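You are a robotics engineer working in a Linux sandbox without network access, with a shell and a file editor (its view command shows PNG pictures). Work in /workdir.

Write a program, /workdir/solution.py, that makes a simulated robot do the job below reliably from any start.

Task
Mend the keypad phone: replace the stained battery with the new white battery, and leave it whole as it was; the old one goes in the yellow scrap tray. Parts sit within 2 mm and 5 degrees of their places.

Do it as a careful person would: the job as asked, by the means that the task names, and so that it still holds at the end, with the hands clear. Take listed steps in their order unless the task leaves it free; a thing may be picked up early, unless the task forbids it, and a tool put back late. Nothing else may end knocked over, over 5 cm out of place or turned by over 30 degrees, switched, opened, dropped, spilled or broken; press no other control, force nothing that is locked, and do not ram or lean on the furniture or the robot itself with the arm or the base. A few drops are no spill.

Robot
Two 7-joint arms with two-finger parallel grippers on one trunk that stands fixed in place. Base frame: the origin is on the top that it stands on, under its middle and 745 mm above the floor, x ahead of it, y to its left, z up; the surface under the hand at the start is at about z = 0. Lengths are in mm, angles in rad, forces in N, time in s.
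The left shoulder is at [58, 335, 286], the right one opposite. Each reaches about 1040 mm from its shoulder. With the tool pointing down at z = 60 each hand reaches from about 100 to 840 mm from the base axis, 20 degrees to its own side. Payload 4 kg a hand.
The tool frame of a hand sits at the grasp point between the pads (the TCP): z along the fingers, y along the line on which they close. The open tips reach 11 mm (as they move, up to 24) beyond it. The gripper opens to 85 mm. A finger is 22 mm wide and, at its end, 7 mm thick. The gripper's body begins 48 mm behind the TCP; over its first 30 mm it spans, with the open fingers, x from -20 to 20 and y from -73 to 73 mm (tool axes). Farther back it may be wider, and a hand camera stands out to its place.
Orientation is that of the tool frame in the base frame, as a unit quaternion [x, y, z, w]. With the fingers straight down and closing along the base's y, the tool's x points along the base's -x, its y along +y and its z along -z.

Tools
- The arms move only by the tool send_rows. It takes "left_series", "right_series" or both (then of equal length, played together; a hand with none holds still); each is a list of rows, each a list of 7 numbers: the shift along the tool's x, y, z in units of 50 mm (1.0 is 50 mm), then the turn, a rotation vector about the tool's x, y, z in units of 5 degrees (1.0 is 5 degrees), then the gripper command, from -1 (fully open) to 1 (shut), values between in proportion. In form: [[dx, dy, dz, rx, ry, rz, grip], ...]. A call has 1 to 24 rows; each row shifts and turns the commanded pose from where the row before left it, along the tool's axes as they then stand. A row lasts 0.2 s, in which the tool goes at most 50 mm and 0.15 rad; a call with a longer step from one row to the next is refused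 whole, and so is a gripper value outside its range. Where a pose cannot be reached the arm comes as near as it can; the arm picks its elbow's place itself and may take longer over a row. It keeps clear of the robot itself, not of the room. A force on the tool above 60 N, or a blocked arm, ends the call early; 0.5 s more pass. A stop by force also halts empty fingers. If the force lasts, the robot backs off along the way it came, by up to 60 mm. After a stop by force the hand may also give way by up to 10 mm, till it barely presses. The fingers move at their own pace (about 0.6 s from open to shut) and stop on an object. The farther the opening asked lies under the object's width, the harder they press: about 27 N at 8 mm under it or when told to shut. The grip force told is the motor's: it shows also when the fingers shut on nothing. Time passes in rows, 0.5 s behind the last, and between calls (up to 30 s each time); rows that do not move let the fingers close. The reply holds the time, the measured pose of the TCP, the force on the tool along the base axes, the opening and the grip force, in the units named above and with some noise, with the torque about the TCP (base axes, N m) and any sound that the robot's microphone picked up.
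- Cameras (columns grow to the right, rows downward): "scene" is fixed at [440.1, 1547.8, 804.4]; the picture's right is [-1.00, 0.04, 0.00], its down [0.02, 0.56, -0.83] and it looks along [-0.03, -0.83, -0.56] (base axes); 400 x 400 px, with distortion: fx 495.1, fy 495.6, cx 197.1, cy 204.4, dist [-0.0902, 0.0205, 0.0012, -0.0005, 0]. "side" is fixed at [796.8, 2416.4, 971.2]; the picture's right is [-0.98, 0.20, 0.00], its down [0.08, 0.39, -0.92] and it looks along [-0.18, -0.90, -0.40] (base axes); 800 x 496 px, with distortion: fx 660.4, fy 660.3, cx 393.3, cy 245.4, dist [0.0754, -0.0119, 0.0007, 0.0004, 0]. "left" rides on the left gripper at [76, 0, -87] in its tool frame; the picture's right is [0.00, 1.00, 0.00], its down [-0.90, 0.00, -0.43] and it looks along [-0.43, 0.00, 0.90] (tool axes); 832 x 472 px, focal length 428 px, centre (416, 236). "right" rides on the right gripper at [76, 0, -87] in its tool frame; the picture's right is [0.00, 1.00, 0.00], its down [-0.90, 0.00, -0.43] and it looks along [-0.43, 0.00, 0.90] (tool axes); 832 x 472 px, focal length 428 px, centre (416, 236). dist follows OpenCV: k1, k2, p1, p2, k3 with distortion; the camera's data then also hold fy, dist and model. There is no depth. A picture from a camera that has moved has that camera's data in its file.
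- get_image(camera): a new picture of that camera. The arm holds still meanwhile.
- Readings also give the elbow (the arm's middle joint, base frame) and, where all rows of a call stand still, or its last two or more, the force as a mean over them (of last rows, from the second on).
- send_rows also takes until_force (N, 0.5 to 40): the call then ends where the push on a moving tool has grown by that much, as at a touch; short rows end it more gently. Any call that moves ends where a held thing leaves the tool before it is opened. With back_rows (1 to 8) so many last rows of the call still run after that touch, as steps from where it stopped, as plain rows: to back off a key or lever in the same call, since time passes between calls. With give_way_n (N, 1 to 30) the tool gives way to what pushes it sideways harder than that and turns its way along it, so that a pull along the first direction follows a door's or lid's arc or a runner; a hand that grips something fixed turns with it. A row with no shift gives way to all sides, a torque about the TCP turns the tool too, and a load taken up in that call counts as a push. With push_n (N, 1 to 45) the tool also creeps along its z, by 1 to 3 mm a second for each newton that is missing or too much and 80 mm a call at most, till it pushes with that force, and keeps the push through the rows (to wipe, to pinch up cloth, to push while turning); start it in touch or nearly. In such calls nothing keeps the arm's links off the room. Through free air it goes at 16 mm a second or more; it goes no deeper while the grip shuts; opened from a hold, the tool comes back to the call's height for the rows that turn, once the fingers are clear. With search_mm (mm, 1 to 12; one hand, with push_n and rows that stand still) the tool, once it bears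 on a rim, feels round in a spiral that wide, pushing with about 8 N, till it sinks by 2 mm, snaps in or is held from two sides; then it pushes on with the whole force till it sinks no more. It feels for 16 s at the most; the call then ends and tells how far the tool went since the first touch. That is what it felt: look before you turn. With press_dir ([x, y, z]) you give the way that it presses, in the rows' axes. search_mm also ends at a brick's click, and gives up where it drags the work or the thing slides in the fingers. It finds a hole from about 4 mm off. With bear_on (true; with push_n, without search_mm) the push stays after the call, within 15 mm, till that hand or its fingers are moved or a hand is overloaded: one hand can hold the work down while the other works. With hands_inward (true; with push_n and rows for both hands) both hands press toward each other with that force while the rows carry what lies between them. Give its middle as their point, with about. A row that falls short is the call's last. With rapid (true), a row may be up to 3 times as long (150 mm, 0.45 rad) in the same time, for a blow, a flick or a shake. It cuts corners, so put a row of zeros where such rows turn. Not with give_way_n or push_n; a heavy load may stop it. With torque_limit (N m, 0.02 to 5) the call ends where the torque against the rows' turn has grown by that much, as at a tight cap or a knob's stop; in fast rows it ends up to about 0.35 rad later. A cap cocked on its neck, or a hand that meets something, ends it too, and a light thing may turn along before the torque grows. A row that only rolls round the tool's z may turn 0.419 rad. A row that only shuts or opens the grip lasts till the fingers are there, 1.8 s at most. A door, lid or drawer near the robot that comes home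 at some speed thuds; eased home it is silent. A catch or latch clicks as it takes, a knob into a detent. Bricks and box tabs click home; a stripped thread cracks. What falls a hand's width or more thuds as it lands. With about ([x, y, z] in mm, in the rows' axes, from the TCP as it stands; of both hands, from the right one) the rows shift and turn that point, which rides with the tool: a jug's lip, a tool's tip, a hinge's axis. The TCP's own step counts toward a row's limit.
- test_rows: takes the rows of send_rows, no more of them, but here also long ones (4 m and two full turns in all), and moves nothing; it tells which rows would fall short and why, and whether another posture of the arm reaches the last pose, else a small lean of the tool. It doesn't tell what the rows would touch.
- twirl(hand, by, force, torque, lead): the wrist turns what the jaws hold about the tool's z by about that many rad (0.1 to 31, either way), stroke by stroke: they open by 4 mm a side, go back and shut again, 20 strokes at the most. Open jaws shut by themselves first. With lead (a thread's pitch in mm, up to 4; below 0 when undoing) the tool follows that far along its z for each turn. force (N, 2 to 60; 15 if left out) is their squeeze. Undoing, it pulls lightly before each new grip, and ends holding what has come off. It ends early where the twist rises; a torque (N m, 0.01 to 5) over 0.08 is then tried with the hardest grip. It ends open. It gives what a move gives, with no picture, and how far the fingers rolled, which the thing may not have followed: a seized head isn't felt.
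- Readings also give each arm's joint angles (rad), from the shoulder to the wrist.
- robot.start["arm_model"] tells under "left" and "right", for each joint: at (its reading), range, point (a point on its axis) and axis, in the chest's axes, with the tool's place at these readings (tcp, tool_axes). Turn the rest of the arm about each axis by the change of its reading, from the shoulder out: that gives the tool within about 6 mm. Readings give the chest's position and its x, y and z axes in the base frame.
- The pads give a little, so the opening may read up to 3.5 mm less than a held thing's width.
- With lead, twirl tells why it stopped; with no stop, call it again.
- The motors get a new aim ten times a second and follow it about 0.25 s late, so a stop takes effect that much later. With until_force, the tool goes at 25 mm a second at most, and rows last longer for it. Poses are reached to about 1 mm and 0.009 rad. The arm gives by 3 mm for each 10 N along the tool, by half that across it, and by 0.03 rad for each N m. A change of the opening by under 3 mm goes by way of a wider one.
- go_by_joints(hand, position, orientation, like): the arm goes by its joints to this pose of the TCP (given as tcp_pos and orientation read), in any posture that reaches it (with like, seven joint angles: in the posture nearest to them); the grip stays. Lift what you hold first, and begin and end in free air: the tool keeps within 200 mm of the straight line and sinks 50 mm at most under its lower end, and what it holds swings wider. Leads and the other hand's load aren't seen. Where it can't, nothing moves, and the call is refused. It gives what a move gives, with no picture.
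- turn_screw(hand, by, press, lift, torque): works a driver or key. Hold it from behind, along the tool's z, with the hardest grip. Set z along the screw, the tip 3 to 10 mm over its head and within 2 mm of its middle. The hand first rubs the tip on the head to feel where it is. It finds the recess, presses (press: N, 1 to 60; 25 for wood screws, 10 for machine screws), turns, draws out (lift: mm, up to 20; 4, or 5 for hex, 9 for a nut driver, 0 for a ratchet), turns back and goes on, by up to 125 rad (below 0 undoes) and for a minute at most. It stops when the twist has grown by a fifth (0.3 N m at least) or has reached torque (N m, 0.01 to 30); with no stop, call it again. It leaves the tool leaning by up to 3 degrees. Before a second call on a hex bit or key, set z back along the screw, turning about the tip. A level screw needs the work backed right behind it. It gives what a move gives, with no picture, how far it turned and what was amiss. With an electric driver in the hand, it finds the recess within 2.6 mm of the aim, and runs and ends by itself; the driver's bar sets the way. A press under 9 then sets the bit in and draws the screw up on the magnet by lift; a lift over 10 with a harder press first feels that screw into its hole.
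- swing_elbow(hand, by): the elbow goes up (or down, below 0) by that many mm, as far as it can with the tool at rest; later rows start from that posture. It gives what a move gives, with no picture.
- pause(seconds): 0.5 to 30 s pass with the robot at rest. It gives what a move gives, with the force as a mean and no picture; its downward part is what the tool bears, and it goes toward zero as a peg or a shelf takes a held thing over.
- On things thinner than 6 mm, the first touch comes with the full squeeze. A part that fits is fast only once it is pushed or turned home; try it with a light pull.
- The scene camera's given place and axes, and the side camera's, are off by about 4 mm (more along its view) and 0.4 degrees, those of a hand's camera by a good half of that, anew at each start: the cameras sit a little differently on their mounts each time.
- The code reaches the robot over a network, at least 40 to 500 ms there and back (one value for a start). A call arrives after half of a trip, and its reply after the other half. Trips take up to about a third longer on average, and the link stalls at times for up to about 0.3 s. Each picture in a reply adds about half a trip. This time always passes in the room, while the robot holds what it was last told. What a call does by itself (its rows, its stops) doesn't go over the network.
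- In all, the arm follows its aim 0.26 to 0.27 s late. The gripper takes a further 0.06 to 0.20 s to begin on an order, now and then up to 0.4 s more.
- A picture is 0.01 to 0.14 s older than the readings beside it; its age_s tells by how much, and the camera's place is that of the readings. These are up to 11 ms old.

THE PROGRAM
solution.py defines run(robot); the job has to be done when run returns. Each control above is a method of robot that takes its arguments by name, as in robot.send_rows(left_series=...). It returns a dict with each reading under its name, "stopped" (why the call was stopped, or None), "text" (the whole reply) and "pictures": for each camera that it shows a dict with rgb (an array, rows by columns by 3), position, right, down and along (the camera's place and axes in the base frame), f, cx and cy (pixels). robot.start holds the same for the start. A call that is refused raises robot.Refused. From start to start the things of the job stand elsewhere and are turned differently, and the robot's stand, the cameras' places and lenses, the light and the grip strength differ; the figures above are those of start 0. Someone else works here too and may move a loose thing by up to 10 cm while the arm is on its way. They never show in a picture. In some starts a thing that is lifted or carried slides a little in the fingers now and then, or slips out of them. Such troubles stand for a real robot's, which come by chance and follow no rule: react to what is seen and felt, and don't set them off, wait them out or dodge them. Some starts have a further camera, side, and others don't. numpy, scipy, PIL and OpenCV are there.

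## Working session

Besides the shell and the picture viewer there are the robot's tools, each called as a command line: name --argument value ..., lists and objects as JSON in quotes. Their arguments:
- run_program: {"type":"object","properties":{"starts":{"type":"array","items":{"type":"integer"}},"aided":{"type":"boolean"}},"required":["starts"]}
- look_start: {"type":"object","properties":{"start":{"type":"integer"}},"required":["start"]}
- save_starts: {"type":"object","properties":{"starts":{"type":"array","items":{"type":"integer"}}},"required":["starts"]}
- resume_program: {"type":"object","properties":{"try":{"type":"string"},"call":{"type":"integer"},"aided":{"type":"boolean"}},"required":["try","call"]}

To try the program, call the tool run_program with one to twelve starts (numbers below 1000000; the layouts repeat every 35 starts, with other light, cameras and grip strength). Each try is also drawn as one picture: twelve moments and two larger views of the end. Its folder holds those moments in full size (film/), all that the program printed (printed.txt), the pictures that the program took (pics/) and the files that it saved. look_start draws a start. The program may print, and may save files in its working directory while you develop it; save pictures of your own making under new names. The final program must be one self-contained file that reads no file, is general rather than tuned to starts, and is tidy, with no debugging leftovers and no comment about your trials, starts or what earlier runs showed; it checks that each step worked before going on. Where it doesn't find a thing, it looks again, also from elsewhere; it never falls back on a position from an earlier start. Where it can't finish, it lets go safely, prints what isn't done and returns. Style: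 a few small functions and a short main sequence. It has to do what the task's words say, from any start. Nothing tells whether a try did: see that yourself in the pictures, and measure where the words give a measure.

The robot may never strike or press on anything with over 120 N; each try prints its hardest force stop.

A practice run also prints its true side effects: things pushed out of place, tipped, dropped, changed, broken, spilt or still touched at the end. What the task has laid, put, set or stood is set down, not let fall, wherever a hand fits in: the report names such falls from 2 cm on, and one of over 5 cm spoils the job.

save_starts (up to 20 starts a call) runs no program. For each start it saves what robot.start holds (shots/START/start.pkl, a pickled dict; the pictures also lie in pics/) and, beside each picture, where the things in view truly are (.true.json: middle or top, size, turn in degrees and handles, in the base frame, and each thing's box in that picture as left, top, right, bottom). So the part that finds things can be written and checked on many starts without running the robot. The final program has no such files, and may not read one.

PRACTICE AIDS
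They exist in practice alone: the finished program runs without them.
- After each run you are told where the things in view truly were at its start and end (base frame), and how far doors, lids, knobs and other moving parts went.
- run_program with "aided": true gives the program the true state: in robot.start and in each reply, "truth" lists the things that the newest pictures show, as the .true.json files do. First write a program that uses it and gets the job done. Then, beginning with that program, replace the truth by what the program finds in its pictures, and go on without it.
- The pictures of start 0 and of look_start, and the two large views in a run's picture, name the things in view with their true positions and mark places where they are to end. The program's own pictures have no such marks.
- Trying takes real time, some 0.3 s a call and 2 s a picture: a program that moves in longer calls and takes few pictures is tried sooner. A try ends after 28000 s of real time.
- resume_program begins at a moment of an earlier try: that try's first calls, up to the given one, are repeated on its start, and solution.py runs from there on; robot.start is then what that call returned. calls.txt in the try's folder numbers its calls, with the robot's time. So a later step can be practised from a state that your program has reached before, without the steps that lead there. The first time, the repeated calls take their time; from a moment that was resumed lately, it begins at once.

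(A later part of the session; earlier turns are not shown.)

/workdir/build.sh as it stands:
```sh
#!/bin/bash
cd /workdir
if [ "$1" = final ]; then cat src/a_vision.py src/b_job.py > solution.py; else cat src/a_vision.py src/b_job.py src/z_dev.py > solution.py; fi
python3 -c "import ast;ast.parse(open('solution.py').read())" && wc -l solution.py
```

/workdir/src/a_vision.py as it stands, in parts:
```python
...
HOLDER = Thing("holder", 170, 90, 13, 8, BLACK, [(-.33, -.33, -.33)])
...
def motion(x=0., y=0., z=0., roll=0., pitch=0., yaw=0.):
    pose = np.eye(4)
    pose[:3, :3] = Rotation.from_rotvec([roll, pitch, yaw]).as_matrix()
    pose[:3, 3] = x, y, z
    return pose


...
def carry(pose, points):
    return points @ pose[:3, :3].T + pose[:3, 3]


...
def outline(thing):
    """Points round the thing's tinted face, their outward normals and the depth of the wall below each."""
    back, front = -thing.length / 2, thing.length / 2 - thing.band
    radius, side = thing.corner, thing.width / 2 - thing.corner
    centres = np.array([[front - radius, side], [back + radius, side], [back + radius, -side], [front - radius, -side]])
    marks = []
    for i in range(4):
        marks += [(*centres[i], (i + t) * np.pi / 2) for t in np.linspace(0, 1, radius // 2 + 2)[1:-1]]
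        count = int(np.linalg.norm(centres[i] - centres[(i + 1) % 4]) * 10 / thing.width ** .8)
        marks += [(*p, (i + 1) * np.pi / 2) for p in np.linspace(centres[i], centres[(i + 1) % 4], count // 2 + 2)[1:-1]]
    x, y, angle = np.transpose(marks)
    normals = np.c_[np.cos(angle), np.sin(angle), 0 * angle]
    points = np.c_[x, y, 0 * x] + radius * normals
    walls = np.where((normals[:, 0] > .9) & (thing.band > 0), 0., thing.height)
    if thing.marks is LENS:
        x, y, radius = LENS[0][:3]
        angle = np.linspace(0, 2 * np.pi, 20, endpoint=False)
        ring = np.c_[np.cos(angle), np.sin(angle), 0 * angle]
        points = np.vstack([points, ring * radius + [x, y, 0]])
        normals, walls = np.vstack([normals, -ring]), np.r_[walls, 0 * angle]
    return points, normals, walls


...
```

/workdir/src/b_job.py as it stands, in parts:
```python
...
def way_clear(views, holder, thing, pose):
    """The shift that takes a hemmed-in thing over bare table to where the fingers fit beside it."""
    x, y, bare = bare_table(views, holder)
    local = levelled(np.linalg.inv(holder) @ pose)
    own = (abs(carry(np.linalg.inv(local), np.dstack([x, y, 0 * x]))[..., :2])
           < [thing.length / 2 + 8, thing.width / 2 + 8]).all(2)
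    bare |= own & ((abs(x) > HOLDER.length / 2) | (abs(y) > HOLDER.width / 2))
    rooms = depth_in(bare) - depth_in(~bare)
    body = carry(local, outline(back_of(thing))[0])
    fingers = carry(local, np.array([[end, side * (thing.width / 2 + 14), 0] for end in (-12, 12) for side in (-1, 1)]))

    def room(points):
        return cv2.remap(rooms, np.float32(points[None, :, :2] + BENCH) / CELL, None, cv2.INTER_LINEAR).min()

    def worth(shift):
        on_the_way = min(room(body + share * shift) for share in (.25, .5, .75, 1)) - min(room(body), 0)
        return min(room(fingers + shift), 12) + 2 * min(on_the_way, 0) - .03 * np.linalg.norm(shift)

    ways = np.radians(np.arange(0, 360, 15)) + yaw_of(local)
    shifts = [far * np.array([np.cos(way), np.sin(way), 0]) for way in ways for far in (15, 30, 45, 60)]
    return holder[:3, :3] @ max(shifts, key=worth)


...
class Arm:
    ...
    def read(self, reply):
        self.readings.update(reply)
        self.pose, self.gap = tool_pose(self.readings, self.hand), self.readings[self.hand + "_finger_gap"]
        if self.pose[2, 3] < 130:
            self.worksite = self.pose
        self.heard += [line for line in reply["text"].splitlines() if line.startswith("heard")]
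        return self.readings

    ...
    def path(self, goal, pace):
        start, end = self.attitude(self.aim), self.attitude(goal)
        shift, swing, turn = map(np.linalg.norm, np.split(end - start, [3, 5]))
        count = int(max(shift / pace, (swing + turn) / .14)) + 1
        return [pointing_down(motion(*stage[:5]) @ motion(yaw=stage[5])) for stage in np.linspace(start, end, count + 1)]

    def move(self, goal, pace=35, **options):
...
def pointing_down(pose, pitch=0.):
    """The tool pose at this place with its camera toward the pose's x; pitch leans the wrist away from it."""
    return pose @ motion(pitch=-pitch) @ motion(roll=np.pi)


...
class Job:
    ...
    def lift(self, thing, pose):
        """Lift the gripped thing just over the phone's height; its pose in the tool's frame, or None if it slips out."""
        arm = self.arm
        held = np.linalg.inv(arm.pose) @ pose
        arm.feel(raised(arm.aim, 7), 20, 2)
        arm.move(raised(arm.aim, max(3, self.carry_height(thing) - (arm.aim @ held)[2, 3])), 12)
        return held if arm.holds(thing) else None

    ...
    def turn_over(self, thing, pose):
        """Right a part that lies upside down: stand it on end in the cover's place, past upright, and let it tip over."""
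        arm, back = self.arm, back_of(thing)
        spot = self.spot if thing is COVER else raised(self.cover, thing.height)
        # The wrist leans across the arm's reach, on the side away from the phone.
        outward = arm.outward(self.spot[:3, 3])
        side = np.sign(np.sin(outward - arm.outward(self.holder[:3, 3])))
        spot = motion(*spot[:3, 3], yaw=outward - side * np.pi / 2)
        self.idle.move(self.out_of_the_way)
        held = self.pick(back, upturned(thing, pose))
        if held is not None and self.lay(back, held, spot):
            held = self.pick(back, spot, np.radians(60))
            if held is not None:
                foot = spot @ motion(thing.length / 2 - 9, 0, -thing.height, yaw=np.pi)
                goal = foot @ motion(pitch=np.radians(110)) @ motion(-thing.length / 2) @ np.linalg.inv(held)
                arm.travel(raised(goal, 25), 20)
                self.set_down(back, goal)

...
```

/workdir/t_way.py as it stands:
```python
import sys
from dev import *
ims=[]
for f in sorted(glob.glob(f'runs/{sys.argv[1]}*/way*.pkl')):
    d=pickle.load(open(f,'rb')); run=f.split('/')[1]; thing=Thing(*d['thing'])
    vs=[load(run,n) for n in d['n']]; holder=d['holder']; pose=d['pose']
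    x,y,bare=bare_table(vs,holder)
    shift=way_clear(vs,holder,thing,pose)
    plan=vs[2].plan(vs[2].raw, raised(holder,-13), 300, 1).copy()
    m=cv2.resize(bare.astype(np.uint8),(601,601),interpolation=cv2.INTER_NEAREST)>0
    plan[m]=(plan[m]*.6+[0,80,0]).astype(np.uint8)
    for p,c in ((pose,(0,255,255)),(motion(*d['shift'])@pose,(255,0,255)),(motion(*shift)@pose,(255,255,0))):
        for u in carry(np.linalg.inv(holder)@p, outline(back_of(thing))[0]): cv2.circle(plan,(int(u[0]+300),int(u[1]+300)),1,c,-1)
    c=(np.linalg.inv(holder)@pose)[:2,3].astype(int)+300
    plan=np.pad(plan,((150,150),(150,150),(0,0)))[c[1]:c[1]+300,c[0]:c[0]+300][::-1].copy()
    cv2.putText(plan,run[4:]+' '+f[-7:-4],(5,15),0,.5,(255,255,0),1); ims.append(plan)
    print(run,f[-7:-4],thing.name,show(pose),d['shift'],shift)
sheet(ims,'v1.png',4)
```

run_program --starts '[9,1,3,6,20,31,12,33]' --aided true

```text
start 9: the program ran to its end; ended at 473 s after 266 calls; force stops 0; side effects: none; picture: runs/028_start9/film.png
truly, at the start (base frame, mm): white battery middle [479.0, 714.0, 16.0], turned -105.0 degrees; keypad phone middle [463.0, 520.0, 30.0], turned -135.0 degrees; red battery cover middle [463.0, 520.0, 35.0], turned -135.0 degrees; yellow scrap tray top [325.0, 396.0, 4.0], turned -135.0 degrees; iron phone holder middle [463.0, 520.0, 15.0], turned -135.0 degrees; battery rest middle [479.0, 714.0, 7.0], turned -105.0 degrees; scrap tray middle [325.0, 396.0, 14.0], turned -135.0 degrees; battery leaflet middle [706.0, 363.0, 133.0], turned -119.0 degrees; small yellow plug middle [771.0, 769.0, 4.0], turned -135.0 degrees
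truly, at the end (base frame, mm): white battery middle [457.0, 513.0, 34.0], turned -135.0 degrees; keypad phone middle [463.0, 520.0, 30.0], turned -135.0 degrees; red battery cover middle [463.0, 520.0, 35.0], turned -135.0 degrees; stained battery middle [325.0, 396.0, 7.0], turned -135.0 degrees; yellow scrap tray top [319.0, 390.0, 4.0], turned -135.0 degrees; iron phone holder middle [463.0, 520.0, 15.0], turned -135.0 degrees; scrap tray middle [319.0, 390.0, 14.0], turned -135.0 degrees; battery rest middle [479.0, 714.0, 7.0], turned -105.0 degrees; battery leaflet middle [706.0, 363.0, 133.0], turned -119.0 degrees; small yellow plug middle [771.0, 769.0, 4.0], turned -135.0 degrees

start 1: the program ran to its end; ended at 565 s after 304 calls; force stops 0; side effects: none; picture: runs/028_start1/film.png
truly, at the start (base frame, mm): white battery middle [773.0, -441.0, 16.0], turned 132.0 degrees; keypad phone middle [625.0, -428.0, 30.0], turned 135.0 degrees; red battery cover middle [625.0, -428.0, 35.0], turned 135.0 degrees; yellow scrap tray top [502.0, -290.0, 4.0], turned 135.0 degrees; battery leaflet middle [452.0, -606.0, 133.0], turned 119.0 degrees; scrap tray middle [502.0, -290.0, 14.0], turned 135.0 degrees; iron phone holder middle [625.0, -428.0, 15.0], turned 135.0 degrees
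truly, at the end (base frame, mm): white battery middle [619.0, -422.0, 34.0], turned 135.0 degrees; keypad phone middle [625.0, -428.0, 30.0], turned 135.0 degrees; red battery cover middle [625.0, -428.0, 35.0], turned 135.0 degrees; stained battery middle [500.0, -289.0, 7.0], turned 136.0 degrees; yellow scrap tray top [501.0, -290.0, 4.0], turned 135.0 degrees; iron phone holder middle [625.0, -428.0, 15.0], turned 135.0 degrees; battery rest middle [772.0, -441.0, 7.0], turned 133.0 degrees; scrap tray middle [501.0, -290.0, 14.0], turned 135.0 degrees; battery leaflet middle [452.0, -606.0, 133.0], turned 119.0 degrees; small yellow plug middle [875.0, -736.0, 4.0], turned 135.0 degrees

start 3: the program ran to its end; ended at 418 s after 272 calls; force stops 0; side effects: none; picture: runs/028_start3/film.png
truly, at the start (base frame, mm): white battery middle [443.0, 658.0, 16.0], turned -149.0 degrees; keypad phone middle [463.0, 520.0, 30.0], turned -135.0 degrees; red battery cover middle [463.0, 520.0, 35.0], turned -135.0 degrees; yellow scrap tray top [325.0, 396.0, 4.0], turned -135.0 degrees; iron phone holder middle [463.0, 520.0, 15.0], turned -135.0 degrees; scrap tray middle [325.0, 396.0, 14.0], turned -135.0 degrees; battery rest middle [443.0, 658.0, 7.0], turned -149.0 degrees; battery leaflet middle [709.0, 423.0, 133.0], turned -123.0 degrees
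truly, at the end (base frame, mm): white battery middle [457.0, 513.0, 34.0], turned -135.0 degrees; keypad phone middle [463.0, 520.0, 30.0], turned -135.0 degrees; red battery cover middle [463.0, 520.0, 35.0], turned -135.0 degrees; stained battery middle [325.0, 395.0, 7.0], turned -138.0 degrees; yellow scrap tray top [325.0, 396.0, 4.0], turned -135.0 degrees; iron phone holder middle [463.0, 520.0, 15.0], turned -135.0 degrees; battery rest middle [443.0, 658.0, 7.0], turned -149.0 degrees; scrap tray middle [325.0, 396.0, 14.0], turned -135.0 degrees; battery leaflet middle [709.0, 423.0, 133.0], turned -123.0 degrees; small yellow plug middle [771.0, 769.0, 4.0], turned -135.0 degrees

start 6: the program ran to its end; ended at 532 s after 294 calls; force stops 0; side effects: none; picture: runs/028_start6/film.png
truly, at the start (base frame, mm): white battery middle [813.0, -454.0, 16.0], turned 125.0 degrees; keypad phone middle [626.0, -428.0, 30.0], turned 135.0 degrees; red battery cover middle [626.0, -428.0, 35.0], turned 135.0 degrees; yellow scrap tray top [502.0, -290.0, 4.0], turned 135.0 degrees; battery leaflet middle [457.0, -624.0, 133.0], turned 115.0 degrees; scrap tray middle [502.0, -290.0, 14.0], turned 135.0 degrees; iron phone holder middle [626.0, -428.0, 15.0], turned 135.0 degrees
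truly, at the end (base frame, mm): white battery middle [619.0, -422.0, 34.0], turned 135.0 degrees; keypad phone middle [626.0, -428.0, 30.0], turned 135.0 degrees; red battery cover middle [626.0, -428.0, 35.0], turned 135.0 degrees; stained battery middle [506.0, -292.0, 7.0], turned -45.0 degrees; yellow scrap tray top [502.0, -290.0, 4.0], turned 135.0 degrees; iron phone holder middle [626.0, -428.0, 15.0], turned 135.0 degrees; scrap tray middle [502.0, -290.0, 14.0], turned 135.0 degrees; battery rest middle [813.0, -454.0, 7.0], turned 125.0 degrees; battery leaflet middle [457.0, -624.0, 133.0], turned 115.0 degrees; small yellow plug middle [875.0, -736.0, 4.0], turned 135.0 degrees

start 20: the program ran to its end; ended at 443 s after 268 calls; force stops 0; side effects: none; picture: runs/028_start20/film.png
truly, at the start (base frame, mm): white battery middle [466.0, 668.0, 16.0], turned -122.0 degrees; keypad phone middle [463.0, 520.0, 30.0], turned -135.0 degrees; red battery cover middle [463.0, 520.0, 35.0], turned -135.0 degrees; yellow scrap tray top [325.0, 396.0, 4.0], turned -135.0 degrees; iron phone holder middle [463.0, 520.0, 15.0], turned -135.0 degrees; battery rest middle [466.0, 668.0, 7.0], turned -122.0 degrees; battery leaflet middle [653.0, 372.0, 133.0], turned -134.0 degrees; scrap tray middle [325.0, 396.0, 14.0], turned -135.0 degrees
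truly, at the end (base frame, mm): white battery middle [456.0, 514.0, 34.0], turned -135.0 degrees; keypad phone middle [463.0, 520.0, 30.0], turned -135.0 degrees; red battery cover middle [463.0, 520.0, 35.0], turned -135.0 degrees; stained battery middle [323.0, 395.0, 7.0], turned -134.0 degrees; yellow scrap tray top [325.0, 396.0, 4.0], turned -135.0 degrees; iron phone holder middle [463.0, 520.0, 15.0], turned -135.0 degrees; battery rest middle [470.0, 662.0, 7.0], turned -121.0 degrees; battery leaflet middle [653.0, 372.0, 133.0], turned -134.0 degrees; scrap tray middle [325.0, 396.0, 14.0], turned -135.0 degrees; small yellow plug middle [771.0, 769.0, 4.0], turned -135.0 degrees

start 31: the program ran to its end; ended at 423 s after 286 calls; force stops 0; side effects: none; picture: runs/028_start31/film.png
truly, at the start (base frame, mm): white battery middle [560.0, 652.0, 16.0], turned -130.0 degrees; keypad phone middle [463.0, 520.0, 30.0], turned -135.0 degrees; red battery cover middle [463.0, 520.0, 35.0], turned -135.0 degrees; yellow scrap tray top [325.0, 396.0, 4.0], turned -135.0 degrees; iron phone holder middle [463.0, 520.0, 15.0], turned -135.0 degrees; battery rest middle [560.0, 652.0, 7.0], turned -130.0 degrees; battery leaflet middle [669.0, 415.0, 133.0], turned -122.0 degrees; scrap tray middle [325.0, 396.0, 14.0], turned -135.0 degrees
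truly, at the end (base frame, mm): white battery middle [457.0, 514.0, 34.0], turned -135.0 degrees; keypad phone middle [463.0, 520.0, 30.0], turned -135.0 degrees; red battery cover middle [463.0, 520.0, 35.0], turned -135.0 degrees; stained battery middle [325.0, 396.0, 7.0], turned -135.0 degrees; yellow scrap tray top [325.0, 396.0, 4.0], turned -135.0 degrees; iron phone holder middle [463.0, 520.0, 15.0], turned -135.0 degrees; battery rest middle [560.0, 652.0, 7.0], turned -130.0 degrees; battery leaflet middle [669.0, 415.0, 133.0], turned -122.0 degrees; scrap tray middle [325.0, 396.0, 14.0], turned -135.0 degrees; small yellow plug middle [771.0, 769.0, 4.0], turned -135.0 degrees

start 12: the program ran to its end; ended at 546 s after 308 calls; force stops 0; side effects: none; picture: runs/028_start12/film.png
truly, at the start (base frame, mm): white battery middle [587.0, 497.0, 16.0], turned -150.0 degrees; keypad phone middle [463.0, 520.0, 30.0], turned -135.0 degrees; red battery cover middle [463.0, 520.0, 35.0], turned -135.0 degrees; yellow scrap tray top [325.0, 396.0, 4.0], turned -135.0 degrees; iron phone holder middle [463.0, 520.0, 15.0], turned -135.0 degrees; battery rest middle [587.0, 497.0, 7.0], turned -150.0 degrees; scrap tray middle [325.0, 396.0, 14.0], turned -135.0 degrees; battery leaflet middle [670.0, 330.0, 133.0], turned -128.0 degrees
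truly, at the end (base frame, mm): white battery middle [457.0, 513.0, 34.0], turned -135.0 degrees; keypad phone middle [463.0, 520.0, 30.0], turned -135.0 degrees; red battery cover middle [463.0, 520.0, 35.0], turned -135.0 degrees; stained battery middle [325.0, 396.0, 7.0], turned -135.0 degrees; yellow scrap tray top [325.0, 396.0, 4.0], turned -135.0 degrees; iron phone holder middle [463.0, 520.0, 15.0], turned -135.0 degrees; battery rest middle [587.0, 497.0, 7.0], turned -150.0 degrees; scrap tray middle [325.0, 396.0, 14.0], turned -135.0 degrees; battery leaflet middle [670.0, 330.0, 133.0], turned -128.0 degrees; small yellow plug middle [771.0, 769.0, 4.0], turned -135.0 degrees

start 33: the program ran to its end; ended at 423 s after 260 calls; force stops 0; side effects: none; picture: runs/028_start33/film.png
truly, at the start (base frame, mm): white battery middle [419.0, 663.0, 16.0], turned -99.0 degrees; keypad phone middle [463.0, 520.0, 30.0], turned -135.0 degrees; red battery cover middle [463.0, 520.0, 35.0], turned -135.0 degrees; yellow scrap tray top [325.0, 396.0, 4.0], turned -135.0 degrees; iron phone holder middle [463.0, 520.0, 15.0], turned -135.0 degrees; scrap tray middle [325.0, 396.0, 14.0], turned -135.0 degrees; battery leaflet middle [654.0, 438.0, 133.0], turned -130.0 degrees; battery rest middle [419.0, 663.0, 7.0], turned -99.0 degrees
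truly, at the end (base frame, mm): white battery middle [457.0, 513.0, 34.0], turned -135.0 degrees; keypad phone middle [463.0, 520.0, 30.0], turned -135.0 degrees; red battery cover middle [463.0, 520.0, 35.0], turned -135.0 degrees; stained battery middle [324.0, 396.0, 7.0], turned -135.0 degrees; yellow scrap tray top [325.0, 396.0, 4.0], turned -135.0 degrees; iron phone holder middle [463.0, 520.0, 15.0], turned -135.0 degrees; battery leaflet middle [654.0, 438.0, 133.0], turned -130.0 degrees; battery rest middle [418.0, 663.0, 7.0], turned -99.0 degrees; scrap tray middle [325.0, 396.0, 14.0], turned -135.0 degrees; small yellow plug middle [771.0, 769.0, 4.0], turned -135.0 degrees
```

```bash
cd /workdir && python3 scan.py 028 | sed 's/ [0-9]*:TOUCH-pick//g'; grep -h stopped: runs/028_*/printed.txt; python3 t_way.py 028 | cut -c1-120
```

```text
1 | 43:DROP-c 44:AGAIN 73:DRAG 77:AGAIN | 117:DROP-s 118:AGAIN 124:AGAIN | 162:DROP-w 163:AGAIN 190:DRAG 194:AGAIN 219:in-w | 242:DROP-c 243:AGAIN 272:DRAG 276:AGAIN 294:in-c | [304]
3 | 45:DROP-c 46:AGAIN | 83:DROP-s 84:AGAIN 90:AGAIN | 128:DROP-w 129:AGAIN 156:DRAG 160:AGAIN 189:DRAG 193:AGAIN 214:in-w | 240:DROP-c 241:AGAIN 262:in-c | [272]
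6 | 43:DROP-c 44:AGAIN 73:DRAG 77:AGAIN | 116:DROP-s 117:AGAIN 126:UPSIDEDOWN-s 128:AGAIN 134:UPSIDEDOWN-s 141:AGAIN 146:UPSIDEDOWN-s | 185:DROP-w 186:AGAIN 215:DRAG 219:AGAIN 239:in-w(slid [-0.3, -0.7, 1.8, 0.0, -0.7, 0.2]) | 263:DROP-c 264:AGAIN 284:in-c | [294]
9 | 42:DROP-c 43:AGAIN | 79:DROP-s 80:AGAIN 86:AGAIN 115:DRAG 119:AGAIN | 156:DROP-w 157:AGAIN 186:DRAG 190:AGAIN 208:in-w | 232:DROP-c 233:AGAIN 256:in-c | [266]
12 | 42:DROP-c 43:AGAIN 54:AGAIN | 89:AGAIN 100:AGAIN 118:DROP-s 119:AGAIN 125:AGAIN | 164:DROP-w 165:AGAIN 197:DRAG 202:AGAIN 233:DRAG 237:AGAIN 257:in-w | 279:DROP-c 280:AGAIN 298:in-c | [308]
20 | 44:DROP-c 45:AGAIN 74:DRAG 77:AGAIN | 115:DROP-s 116:AGAIN 122:AGAIN | 160:DROP-w 161:AGAIN 180:in-w(slid [0.3, 0.0, -0.3, 0.0, 2.2, 0.2]) | 203:DROP-c 204:AGAIN 233:DRAG 237:AGAIN 258:in-c | [268]
31 | 42:DROP-c 43:AGAIN 72:DRAG 76:AGAIN | 115:DROP-s 116:AGAIN 122:AGAIN | 162:DROP-w 163:AGAIN 181:in-w | 196:AGAIN 214:DROP-c 215:AGAIN 244:DRAG 248:AGAIN 271:in-c 276:in-c | [286]
33 | 42:DROP-c 43:AGAIN | 79:DROP-s 80:AGAIN 86:AGAIN | 123:DROP-w 124:AGAIN 153:DRAG 157:AGAIN 176:in-w | 198:DROP-c 199:AGAIN 228:DRAG 232:AGAIN 250:in-c | [260]
028_start1 070 cover [ 659.17 -364.11    6.33    0.      0.    -44.7 ] [28.94  7.91  0.  ] [28.94  7.91  0.  ]
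028_start1 187 white battery [ 720.85 -433.56    7.83   14.06    0.48  -53.51] [-10.99  27.91   0.  ] [-10.99  27.91   0
028_start1 269 cover [ 665.77 -361.13    6.46    0.      0.    -37.35] [29.73  4.    0.  ] [29.73  4.    0.  ]
028_start12 194 white battery [537.26 503.39   5.25 -13.57   3.74  44.28] [-30.65 -51.58   0.  ] [-30.65 -51.58   0.  ]
028_start12 230 white battery [511.51 462.45   6.68   0.     0.    45.08] [  0.04 -30.     0.  ] [  0.04 -30.     0.  ]
028_start20 071 cover [400.63 552.08  14.49 -19.52  -0.28  44.93] [ 0.02 15.    0.  ] [ 0.02 15.    0.  ]
028_start20 230 cover [393.32 552.78   7.09   0.     0.    44.52] [ 0.25 30.    0.  ] [ 0.25 30.    0.  ]
028_start3 153 white battery [451.65 598.99   4.89   0.     0.    48.44] [-50.07 -33.06   0.  ] [-50.07 -33.06   0.  ]
028_start3 186 white battery [404.04 565.72   5.24   0.     0.    48.42] [ 6.71 13.41  0.  ] [ 6.71 13.41  0.  ]
028_start31 069 cover [396.41 551.37   8.06   0.     0.    45.03] [-7.78 28.97  0.  ] [-7.78 28.97  0.  ]
028_start31 241 cover [420.37 573.06   7.95   0.     0.    44.75] [-7.64 29.01  0.  ] [-7.64 29.01  0.  ]
028_start33 150 white battery [435.46 589.93   8.65   2.91  -3.95  54.75] [-29.57  -5.08   0.  ] [-29.57  -5.08   0.  ]
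028_start33 225 cover [384.53 544.     7.7    0.     0.    42.16] [-20.14  22.24   0.  ] [-20.14  22.24   0.  ]
028_start6 070 cover [ 657.64 -358.73    5.99    0.      0.    -44.27] [28.88  8.13  0.  ] [28.88  8.13  0.  ]
028_start6 212 white battery [ 731.62 -438.49    4.48    0.      0.    -42.85] [ 6.67 29.25  0.  ] [ 6.67 29.25  0.  ]
028_start9 112 stained battery [381.15 451.4   17.2   -1.01  44.14  45.43] [-10.69  10.53   0.  ] [-10.69  10.53   0.  ]
028_start9 183 white battery [467.79 621.75   5.8    0.     0.    58.58] [-25.6   15.64   0.  ] [-25.6   15.64   0.  ]
```

View /workdir/v1.png

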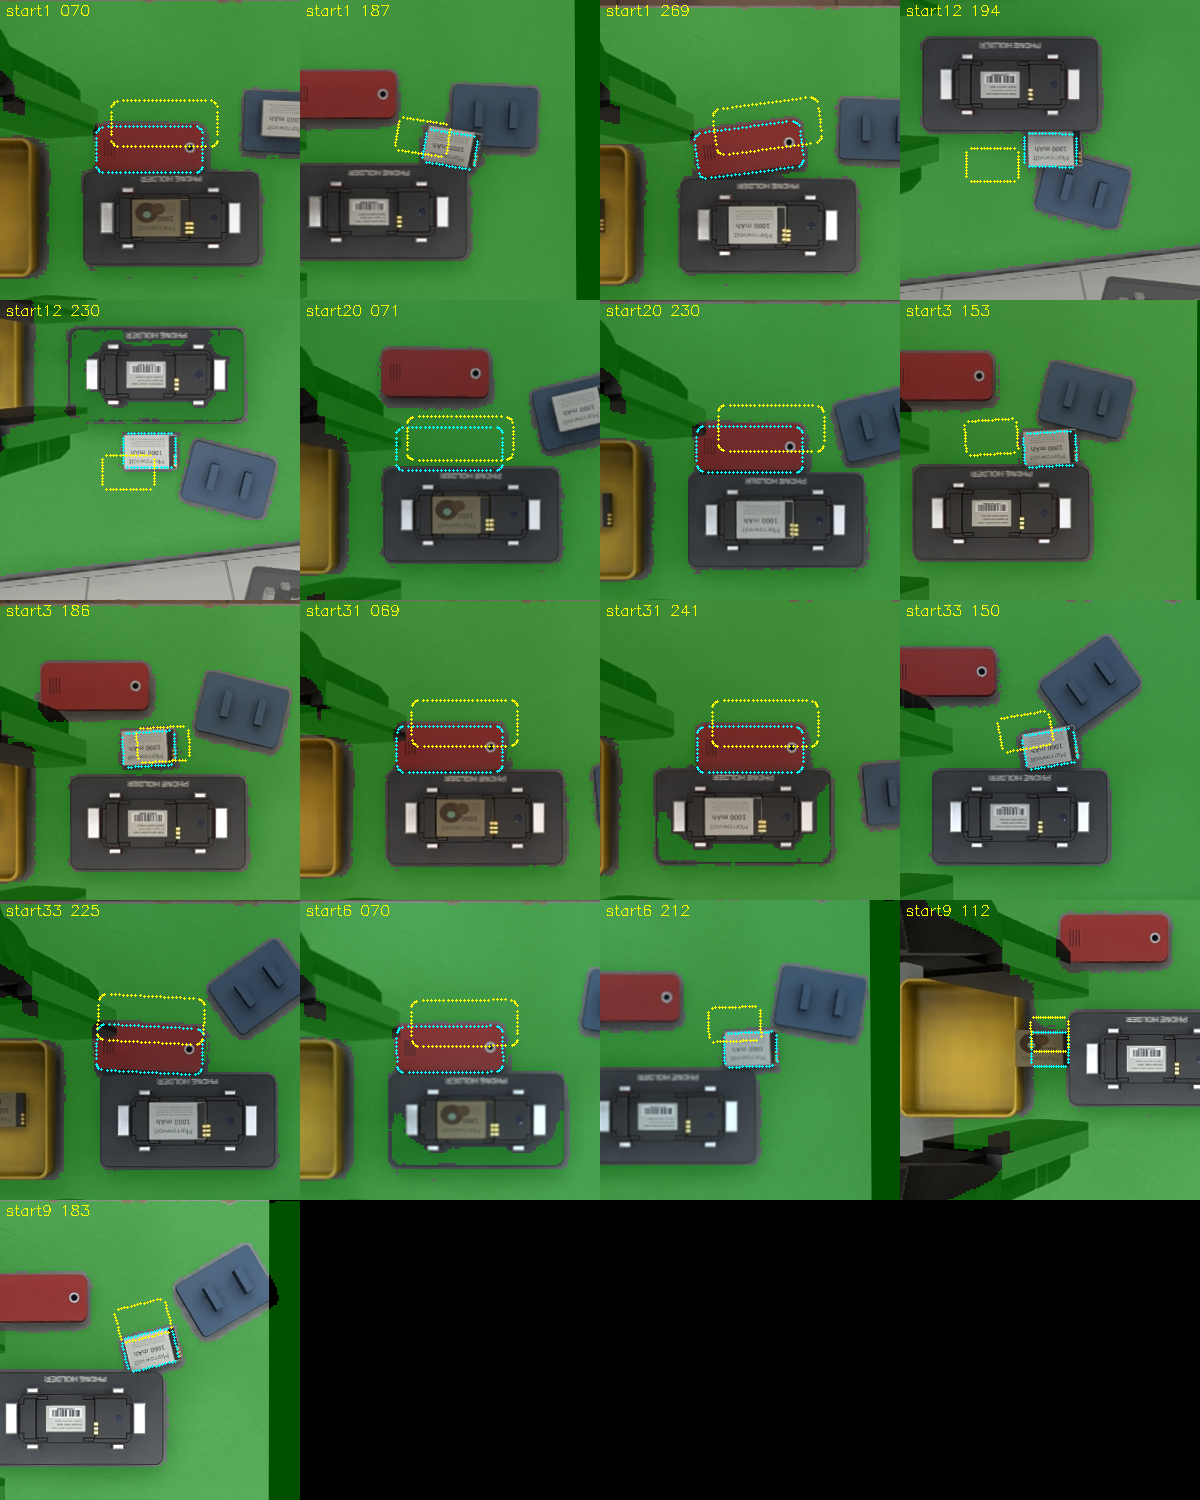

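```bash
cd /workdir && python3 - <<'E'
a=open('src/a_vision.py').read(); b=open('src/b_job.py').read()
def rep(s,o,n):
    assert s.count(o)==1,o
    return s.replace(o,n)
b=rep(b,"    bare |= own & ((abs(x) > HOLDER.length / 2) | (abs(y) > HOLDER.width / 2))","    bare = (bare | own) & ((abs(x) > HOLDER.length / 2) | (abs(y) > HOLDER.width / 2))")
a=rep(a,'''        count = int(np.linalg.norm(centres[i] - centres[(i + 1) % 4]) * 10 / thing.width ** .8)
        marks += [(*p, (i + 1) * np.pi / 2) for p in np.linspace(centres[i], centres[(i + 1) % 4], count // 2 + 2)[1:-1]]
''','''        start, end = centres[i], centres[(i + 1) % 4]
        count = int(np.linalg.norm(end - start) * 5 / thing.width ** .8)
        marks += [(*point, (i + 1) * np.pi / 2) for point in np.linspace(start, end, count + 2)[1:-1]]
''')
b=rep(b,'''        return [pointing_down(motion(*stage[:5]) @ motion(yaw=stage[5])) for stage in np.linspace(start, end, count + 1)]
''','''        stages = np.linspace(start, end, count + 1)
        return [pointing_down(motion(*stage[:5]) @ motion(yaw=stage[5])) for stage in stages]
''')
b=rep(b,'''"""Lift the gripped thing just over the phone's height; its pose in the tool's frame, or None if it slips out."""''',
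'''"""Lift the gripped thing just over the phone; its pose in the tool's frame, or None if it slips out."""''')
b=rep(b,'''"""Right a part that lies upside down: stand it on end in the cover's place, past upright, and let it tip over."""''',
'''"""Right a part that lies upside down: stand it on end on the table, past upright, and let it tip over."""''')
b=rep(b,'''    fingers = carry(local, np.array([[end, side * (thing.width / 2 + 14), 0] for end in (-12, 12) for side in (-1, 1)]))
''','''    fingers = carry(local, np.array([[1, 1, 0], [1, -1, 0], [-1, 1, 0], [-1, -1, 0]]) * [12, thing.width / 2 + 14, 0])
''')
open('src/a_vision.py','w').write(a); open('src/b_job.py','w').write(b)
E
python3 t_way.py 028 | cut -c1-20,70-140 | head -20; ./build.sh final; awk 'length>120{print FILENAME": "FNR": "length}' solution.py; python3 -m pyflakes solution.py 2>&1 | head; mkdir -p backup/src_029 && cp src/*.py solution.py backup/src_029/; grep -n "open(\|import \|print(\|truth" solution.py
```

```text
028_start1 070 cover] [28.94  7.91  0.  ] [28.94  7.91  0.  ]
028_start1 187 white  -53.51] [-10.99  27.91   0.  ] [-10.99  27.91   0.  ]
028_start1 269 cover] [29.73  4.    0.  ] [29.73  4.    0.  ]
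028_start12 194 whit.28] [-30.65 -51.58   0.  ] [-30.65 -51.58   0.  ]
028_start12 230 whit.08] [  0.04 -30.     0.  ] [  0.04 -30.     0.  ]
028_start20 071 cove.02 15.    0.  ] [ 0.02 15.    0.  ]
028_start20 230 cove.25 30.    0.  ] [ 0.25 30.    0.  ]
028_start3 153 white44] [-50.07 -33.06   0.  ] [-50.07 -33.06   0.  ]
028_start3 186 white42] [ 6.71 13.41  0.  ] [ 6.71 13.41  0.  ]
028_start31 069 cove.78 28.97  0.  ] [-7.78 28.97  0.  ]
028_start31 241 cove.64 29.01  0.  ] [-7.64 29.01  0.  ]
028_start33 150 whit.75] [-29.57  -5.08   0.  ] [-29.57  -5.08   0.  ]
028_start33 225 cove0.14  22.24   0.  ] [-20.14  22.24   0.  ]
028_start6 070 cover] [28.88  8.13  0.  ] [28.88  8.13  0.  ]
028_start6 212 white  -42.85] [ 6.67 29.25  0.  ] [ 6.67 29.25  0.  ]
028_start9 112 stain5.43] [-10.69  10.53   0.  ] [-10.69  10.53   0.  ]
028_start9 183 white58] [-25.6   15.64   0.  ] [-25.6   15.64   0.  ]
854 solution.py
python3.13: No module named pyflakes
6:from collections import namedtuple
8:import cv2
9:import numpy as np
10:from scipy.optimize import least_squares
11:from scipy.spatial.transform import Rotation
239:def fine_print(view, thing, pose, margin=0):
250:        scores = cv2.matchTemplate(fine_print(view, thing, pose, margin), known, cv2.TM_CCOEFF_NORMED)
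258:        slopes = [fine_print(view, thing, pose @ motion(*probe)) - fine_print(view, thing, pose @ motion(*-probe))
260:        parts = np.reshape(slopes + [fine_print(view, thing, pose)], (len(probes) + 1, -1))
348:                 if np.percentile(abs(fine_print(view, back, pose, -4)), 99.5) < .1]
636:        self.print = fine_print(view, thing, pose)
851:            print("done:", steps.pop(0)[0])
853:        print(f"stopped: {reason}; not done: " + ", ".join(name for name, _ in steps))
```

run_program --starts '[46,47,48,49,50,51,52,53,54,55,71,76]'

```text
start 46: the program ran to its end; ended at 267 s after 136 calls; force stops 0; side effects: none; picture: runs/029_start46/film.png
truly, at the start (base frame, mm): white battery middle [434.0, 661.0, 16.0], turned -148.0 degrees; keypad phone middle [463.0, 520.0, 30.0], turned -135.0 degrees; red battery cover middle [463.0, 520.0, 35.0], turned -135.0 degrees; yellow scrap tray top [325.0, 396.0, 4.0], turned -135.0 degrees; iron phone holder middle [463.0, 520.0, 15.0], turned -135.0 degrees; battery rest middle [434.0, 661.0, 7.0], turned -148.0 degrees; battery leaflet middle [702.0, 387.0, 133.0], turned -117.0 degrees; scrap tray middle [325.0, 396.0, 14.0], turned -135.0 degrees; small yellow plug middle [771.0, 769.0, 4.0], turned -135.0 degrees; purple phone middle [880.0, 668.0, 40.0], turned -135.0 degrees; yellow lead middle [700.0, 877.0, 2.0]
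truly, at the end (base frame, mm): white battery middle [457.0, 513.0, 34.0], turned -135.0 degrees; keypad phone middle [463.0, 520.0, 30.0], turned -135.0 degrees; red battery cover middle [463.0, 520.0, 35.0], turned -135.0 degrees; stained battery middle [326.0, 395.0, 7.0], turned -104.0 degrees; yellow scrap tray top [324.0, 395.0, 4.0], turned -135.0 degrees; iron phone holder middle [463.0, 520.0, 15.0], turned -135.0 degrees; battery rest middle [434.0, 661.0, 7.0], turned -148.0 degrees; scrap tray middle [324.0, 395.0, 14.0], turned -135.0 degrees; battery leaflet middle [702.0, 387.0, 133.0], turned -117.0 degrees; small yellow plug middle [771.0, 769.0, 4.0], turned -135.0 degrees
done: find the phone and the parts
done: take the cover off
done: put the stained battery in the tray
done: fit the white battery
done: snap the cover on

start 47: the program ran to its end; ended at 297 s after 130 calls; force stops 0; side effects: none; picture: runs/029_start47/film.png
truly, at the start (base frame, mm): white battery middle [587.0, 497.0, 16.0], turned -150.0 degrees; keypad phone middle [463.0, 520.0, 30.0], turned -135.0 degrees; red battery cover middle [463.0, 520.0, 35.0], turned -135.0 degrees; yellow scrap tray top [325.0, 396.0, 4.0], turned -135.0 degrees; iron phone holder middle [463.0, 520.0, 15.0], turned -135.0 degrees; battery rest middle [587.0, 497.0, 7.0], turned -150.0 degrees; battery leaflet middle [670.0, 329.0, 133.0], turned -128.0 degrees; scrap tray middle [325.0, 396.0, 14.0], turned -135.0 degrees
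truly, at the end (base frame, mm): white battery middle [457.0, 513.0, 34.0], turned -135.0 degrees; keypad phone middle [463.0, 520.0, 30.0], turned -135.0 degrees; red battery cover middle [463.0, 520.0, 35.0], turned -135.0 degrees; stained battery middle [325.0, 396.0, 7.0], turned -135.0 degrees; yellow scrap tray top [325.0, 396.0, 4.0], turned -135.0 degrees; iron phone holder middle [463.0, 520.0, 15.0], turned -135.0 degrees; battery rest middle [587.0, 497.0, 7.0], turned -150.0 degrees; scrap tray middle [325.0, 396.0, 14.0], turned -135.0 degrees; battery leaflet middle [670.0, 329.0, 133.0], turned -128.0 degrees; small yellow plug middle [771.0, 769.0, 4.0], turned -135.0 degrees
done: find the phone and the parts
done: take the cover off
done: put the stained battery in the tray
done: fit the white battery
done: snap the cover on

start 48: the program ran to its end; ended at 194 s after 115 calls; force stops 0; side effects: none; picture: runs/029_start48/film.png
truly, at the start (base frame, mm): white battery middle [616.0, 604.0, 16.0], turned -145.0 degrees; keypad phone middle [463.0, 520.0, 30.0], turned -135.0 degrees; red battery cover middle [463.0, 520.0, 35.0], turned -135.0 degrees; yellow scrap tray top [325.0, 396.0, 4.0], turned -135.0 degrees; iron phone holder middle [463.0, 520.0, 15.0], turned -135.0 degrees; battery rest middle [616.0, 604.0, 7.0], turned -145.0 degrees; scrap tray middle [325.0, 396.0, 14.0], turned -135.0 degrees; battery leaflet middle [693.0, 395.0, 133.0], turned -129.0 degrees
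truly, at the end (base frame, mm): white battery middle [457.0, 513.0, 34.0], turned -135.0 degrees; keypad phone middle [463.0, 520.0, 30.0], turned -135.0 degrees; red battery cover middle [463.0, 520.0, 35.0], turned -135.0 degrees; stained battery middle [325.0, 395.0, 7.0], turned -136.0 degrees; yellow scrap tray top [325.0, 396.0, 4.0], turned -135.0 degrees; iron phone holder middle [463.0, 520.0, 15.0], turned -135.0 degrees; battery rest middle [616.0, 604.0, 7.0], turned -145.0 degrees; scrap tray middle [325.0, 396.0, 14.0], turned -135.0 degrees; battery leaflet middle [693.0, 395.0, 133.0], turned -129.0 degrees; small yellow plug middle [771.0, 769.0, 4.0], turned -135.0 degrees
done: find the phone and the parts
done: take the cover off
done: put the stained battery in the tray
done: fit the white battery
done: snap the cover on

start 49: the program ran to its end; ended at 184 s after 114 calls; force stops 0; side effects: none; picture: runs/029_start49/film.png
truly, at the start (base frame, mm): white battery middle [606.0, 640.0, 16.0], turned -99.0 degrees; keypad phone middle [463.0, 520.0, 30.0], turned -135.0 degrees; red battery cover middle [463.0, 520.0, 35.0], turned -135.0 degrees; yellow scrap tray top [325.0, 396.0, 4.0], turned -135.0 degrees; iron phone holder middle [463.0, 520.0, 15.0], turned -135.0 degrees; battery leaflet middle [563.0, 353.0, 133.0], turned -137.0 degrees; scrap tray middle [325.0, 396.0, 14.0], turned -135.0 degrees; battery rest middle [606.0, 640.0, 7.0], turned -99.0 degrees
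truly, at the end (base frame, mm): white battery middle [457.0, 514.0, 34.0], turned -135.0 degrees; keypad phone middle [463.0, 520.0, 30.0], turned -135.0 degrees; red battery cover middle [463.0, 520.0, 35.0], turned -135.0 degrees; stained battery middle [325.0, 397.0, 7.0], turned -135.0 degrees; yellow scrap tray top [325.0, 396.0, 4.0], turned -135.0 degrees; iron phone holder middle [463.0, 520.0, 15.0], turned -135.0 degrees; battery leaflet middle [563.0, 353.0, 133.0], turned -137.0 degrees; scrap tray middle [325.0, 396.0, 14.0], turned -135.0 degrees; battery rest middle [606.0, 640.0, 7.0], turned -99.0 degrees; small yellow plug middle [771.0, 769.0, 4.0], turned -135.0 degrees
done: find the phone and the parts
done: take the cover off
done: put the stained battery in the tray
done: fit the white battery
done: snap the cover on

start 50: the program ran to its end; ended at 212 s after 113 calls; force stops 0; side effects: none; picture: runs/029_start50/film.png
truly, at the start (base frame, mm): white battery middle [577.0, 663.0, 16.0], turned -124.0 degrees; keypad phone middle [463.0, 520.0, 30.0], turned -135.0 degrees; red battery cover middle [463.0, 520.0, 35.0], turned -135.0 degrees; yellow scrap tray top [325.0, 396.0, 4.0], turned -135.0 degrees; iron phone holder middle [463.0, 520.0, 15.0], turned -135.0 degrees; battery rest middle [577.0, 663.0, 7.0], turned -124.0 degrees; battery leaflet middle [705.0, 429.0, 133.0], turned -136.0 degrees; scrap tray middle [325.0, 396.0, 14.0], turned -135.0 degrees
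truly, at the end (base frame, mm): white battery middle [457.0, 513.0, 34.0], turned -135.0 degrees; keypad phone middle [463.0, 520.0, 30.0], turned -135.0 degrees; red battery cover middle [463.0, 520.0, 35.0], turned -135.0 degrees; stained battery middle [325.0, 397.0, 7.0], turned -135.0 degrees; yellow scrap tray top [325.0, 396.0, 4.0], turned -135.0 degrees; iron phone holder middle [463.0, 520.0, 15.0], turned -135.0 degrees; scrap tray middle [325.0, 396.0, 14.0], turned -135.0 degrees; battery rest middle [577.0, 663.0, 7.0], turned -124.0 degrees; battery leaflet middle [705.0, 429.0, 133.0], turned -136.0 degrees; small yellow plug middle [771.0, 769.0, 4.0], turned -135.0 degrees
done: find the phone and the parts
done: take the cover off
done: put the stained battery in the tray
done: fit the white battery
done: snap the cover on

start 51: the program ran to its end; ended at 311 s after 164 calls; force stops 0; side effects: none; picture: runs/029_start51/film.png
truly, at the start (base frame, mm): white battery middle [613.0, 642.0, 16.0], turned -127.0 degrees; keypad phone middle [463.0, 520.0, 30.0], turned -135.0 degrees; red battery cover middle [463.0, 520.0, 35.0], turned -135.0 degrees; yellow scrap tray top [325.0, 396.0, 4.0], turned -135.0 degrees; iron phone holder middle [463.0, 520.0, 15.0], turned -135.0 degrees; battery rest middle [613.0, 642.0, 7.0], turned -127.0 degrees; battery leaflet middle [656.0, 387.0, 133.0], turned -146.0 degrees; scrap tray middle [325.0, 396.0, 14.0], turned -135.0 degrees; small yellow plug middle [771.0, 769.0, 4.0], turned -135.0 degrees
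truly, at the end (base frame, mm): white battery middle [457.0, 513.0, 34.0], turned -135.0 degrees; keypad phone middle [463.0, 520.0, 30.0], turned -135.0 degrees; red battery cover middle [463.0, 520.0, 35.0], turned -135.0 degrees; stained battery middle [325.0, 396.0, 7.0], turned -135.0 degrees; yellow scrap tray top [325.0, 396.0, 4.0], turned -135.0 degrees; iron phone holder middle [463.0, 520.0, 15.0], turned -135.0 degrees; battery leaflet middle [656.0, 387.0, 133.0], turned -146.0 degrees; scrap tray middle [325.0, 396.0, 14.0], turned -135.0 degrees; battery rest middle [613.0, 642.0, 7.0], turned -127.0 degrees
done: find the phone and the parts
done: take the cover off
done: put the stained battery in the tray
done: fit the white battery
done: snap the cover on

start 52: the program ran to its end; ended at 357 s after 197 calls; force stops 0; side effects: none; picture: runs/029_start52/film.png
truly, at the start (base frame, mm): white battery middle [560.0, 697.0, 16.0], turned -146.0 degrees; keypad phone middle [463.0, 520.0, 30.0], turned -135.0 degrees; red battery cover middle [463.0, 520.0, 35.0], turned -135.0 degrees; yellow scrap tray top [325.0, 396.0, 4.0], turned -135.0 degrees; iron phone holder middle [463.0, 520.0, 15.0], turned -135.0 degrees; scrap tray middle [325.0, 396.0, 14.0], turned -135.0 degrees; battery leaflet middle [593.0, 319.0, 133.0], turned -116.0 degrees; battery rest middle [560.0, 697.0, 7.0], turned -146.0 degrees
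truly, at the end (base frame, mm): white battery middle [457.0, 514.0, 34.0], turned -135.0 degrees; keypad phone middle [463.0, 520.0, 30.0], turned -135.0 degrees; red battery cover middle [463.0, 520.0, 35.0], turned -135.0 degrees; stained battery middle [346.0, 409.0, 7.0], turned -132.0 degrees; yellow scrap tray top [325.0, 396.0, 4.0], turned -135.0 degrees; iron phone holder middle [463.0, 520.0, 15.0], turned -135.0 degrees; battery leaflet middle [593.0, 319.0, 133.0], turned -116.0 degrees; scrap tray middle [325.0, 396.0, 14.0], turned -135.0 degrees; battery rest middle [560.0, 697.0, 7.0], turned -146.0 degrees; small yellow plug middle [771.0, 769.0, 4.0], turned -135.0 degrees
done: find the phone and the parts
done: take the cover off
done: put the stained battery in the tray
done: fit the white battery
done: snap the cover on

start 53: the program ran to its end; ended at 211 s after 112 calls; force stops 0; side effects: none; picture: runs/029_start53/film.png
truly, at the start (base frame, mm): white battery middle [617.0, 650.0, 16.0], turned -164.0 degrees; keypad phone middle [463.0, 520.0, 30.0], turned -135.0 degrees; red battery cover middle [463.0, 520.0, 35.0], turned -135.0 degrees; yellow scrap tray top [325.0, 396.0, 4.0], turned -135.0 degrees; iron phone holder middle [463.0, 520.0, 15.0], turned -135.0 degrees; scrap tray middle [325.0, 396.0, 14.0], turned -135.0 degrees; battery rest middle [617.0, 650.0, 7.0], turned -164.0 degrees; battery leaflet middle [668.0, 379.0, 133.0], turned -122.0 degrees
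truly, at the end (base frame, mm): white battery middle [457.0, 513.0, 34.0], turned -135.0 degrees; keypad phone middle [463.0, 520.0, 30.0], turned -135.0 degrees; red battery cover middle [463.0, 520.0, 35.0], turned -135.0 degrees; stained battery middle [325.0, 395.0, 7.0], turned -135.0 degrees; yellow scrap tray top [325.0, 396.0, 4.0], turned -135.0 degrees; iron phone holder middle [463.0, 520.0, 15.0], turned -135.0 degrees; scrap tray middle [325.0, 396.0, 14.0], turned -135.0 degrees; battery leaflet middle [668.0, 379.0, 133.0], turned -122.0 degrees; battery rest middle [617.0, 650.0, 7.0], turned -164.0 degrees; small yellow plug middle [771.0, 769.0, 4.0], turned -135.0 degrees
done: find the phone and the parts
done: take the cover off
done: put the stained battery in the tray
done: fit the white battery
done: snap the cover on

start 54: the program ran to its end; ended at 220 s after 112 calls; force stops 0; side effects: none; picture: runs/029_start54/film.png
truly, at the start (base frame, mm): white battery middle [553.0, 712.0, 16.0], turned -113.0 degrees; keypad phone middle [463.0, 520.0, 30.0], turned -135.0 degrees; red battery cover middle [463.0, 520.0, 35.0], turned -135.0 degrees; yellow scrap tray top [325.0, 396.0, 4.0], turned -135.0 degrees; iron phone holder middle [463.0, 520.0, 15.0], turned -135.0 degrees; battery leaflet middle [620.0, 416.0, 133.0], turned -137.0 degrees; battery rest middle [553.0, 712.0, 7.0], turned -113.0 degrees; scrap tray middle [325.0, 396.0, 14.0], turned -135.0 degrees
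truly, at the end (base frame, mm): white battery middle [457.0, 514.0, 34.0], turned -135.0 degrees; keypad phone middle [463.0, 520.0, 30.0], turned -135.0 degrees; red battery cover middle [463.0, 520.0, 35.0], turned -135.0 degrees; stained battery middle [325.0, 397.0, 7.0], turned -135.0 degrees; yellow scrap tray top [325.0, 396.0, 4.0], turned -135.0 degrees; iron phone holder middle [463.0, 520.0, 15.0], turned -135.0 degrees; battery leaflet middle [620.0, 416.0, 133.0], turned -137.0 degrees; scrap tray middle [325.0, 396.0, 14.0], turned -135.0 degrees; battery rest middle [553.0, 712.0, 7.0], turned -113.0 degrees; small yellow plug middle [771.0, 769.0, 4.0], turned -135.0 degrees
done: find the phone and the parts
done: take the cover off
done: put the stained battery in the tray
done: fit the white battery
done: snap the cover on

start 55: the program ran to its end; ended at 215 s after 115 calls; force stops 0; side effects: none; picture: runs/029_start55/film.png
truly, at the start (base frame, mm): white battery middle [466.0, 668.0, 16.0], turned -122.0 degrees; keypad phone middle [463.0, 520.0, 30.0], turned -135.0 degrees; red battery cover middle [463.0, 520.0, 35.0], turned -135.0 degrees; yellow scrap tray top [325.0, 396.0, 4.0], turned -135.0 degrees; iron phone holder middle [463.0, 520.0, 15.0], turned -135.0 degrees; battery rest middle [466.0, 668.0, 7.0], turned -122.0 degrees; battery leaflet middle [653.0, 372.0, 133.0], turned -134.0 degrees; scrap tray middle [325.0, 396.0, 14.0], turned -135.0 degrees; small yellow plug middle [771.0, 769.0, 4.0], turned -135.0 degrees
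truly, at the end (base frame, mm): white battery middle [457.0, 514.0, 34.0], turned -135.0 degrees; keypad phone middle [463.0, 520.0, 30.0], turned -135.0 degrees; red battery cover middle [463.0, 520.0, 35.0], turned -135.0 degrees; stained battery middle [326.0, 395.0, 7.0], turned -135.0 degrees; yellow scrap tray top [325.0, 396.0, 4.0], turned -135.0 degrees; iron phone holder middle [463.0, 520.0, 15.0], turned -135.0 degrees; battery rest middle [466.0, 668.0, 7.0], turned -122.0 degrees; battery leaflet middle [653.0, 372.0, 133.0], turned -134.0 degrees; scrap tray middle [325.0, 396.0, 14.0], turned -135.0 degrees; small yellow plug middle [771.0, 769.0, 4.0], turned -135.0 degrees
done: find the phone and the parts
done: take the cover off
done: put the stained battery in the tray
done: fit the white battery
done: snap the cover on

start 71: the simulator could not run this start; take another

start 76: the program ran to its end; ended at 192 s after 112 calls; force stops 0; side effects: none; picture: runs/029_start76/film.png
truly, at the start (base frame, mm): white battery middle [813.0, -454.0, 16.0], turned 125.0 degrees; keypad phone middle [625.0, -428.0, 30.0], turned 135.0 degrees; red battery cover middle [625.0, -428.0, 35.0], turned 135.0 degrees; yellow scrap tray top [502.0, -290.0, 4.0], turned 135.0 degrees; battery leaflet middle [456.0, -624.0, 133.0], turned 115.0 degrees; scrap tray middle [502.0, -290.0, 14.0], turned 135.0 degrees; iron phone holder middle [625.0, -428.0, 15.0], turned 135.0 degrees
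truly, at the end (base frame, mm): white battery middle [620.0, -422.0, 34.0], turned 135.0 degrees; keypad phone middle [626.0, -428.0, 30.0], turned 135.0 degrees; red battery cover middle [626.0, -428.0, 35.0], turned 135.0 degrees; stained battery middle [502.0, -290.0, 7.0], turned 135.0 degrees; yellow scrap tray top [502.0, -290.0, 4.0], turned 135.0 degrees; iron phone holder middle [626.0, -428.0, 15.0], turned 135.0 degrees; scrap tray middle [502.0, -290.0, 14.0], turned 135.0 degrees; battery rest middle [813.0, -454.0, 7.0], turned 125.0 degrees; battery leaflet middle [456.0, -624.0, 133.0], turned 115.0 degrees; small yellow plug middle [875.0, -736.0, 4.0], turned 135.0 degrees
done: find the phone and the parts
done: take the cover off
done: put the stained battery in the tray
done: fit the white battery
done: snap the cover on
```

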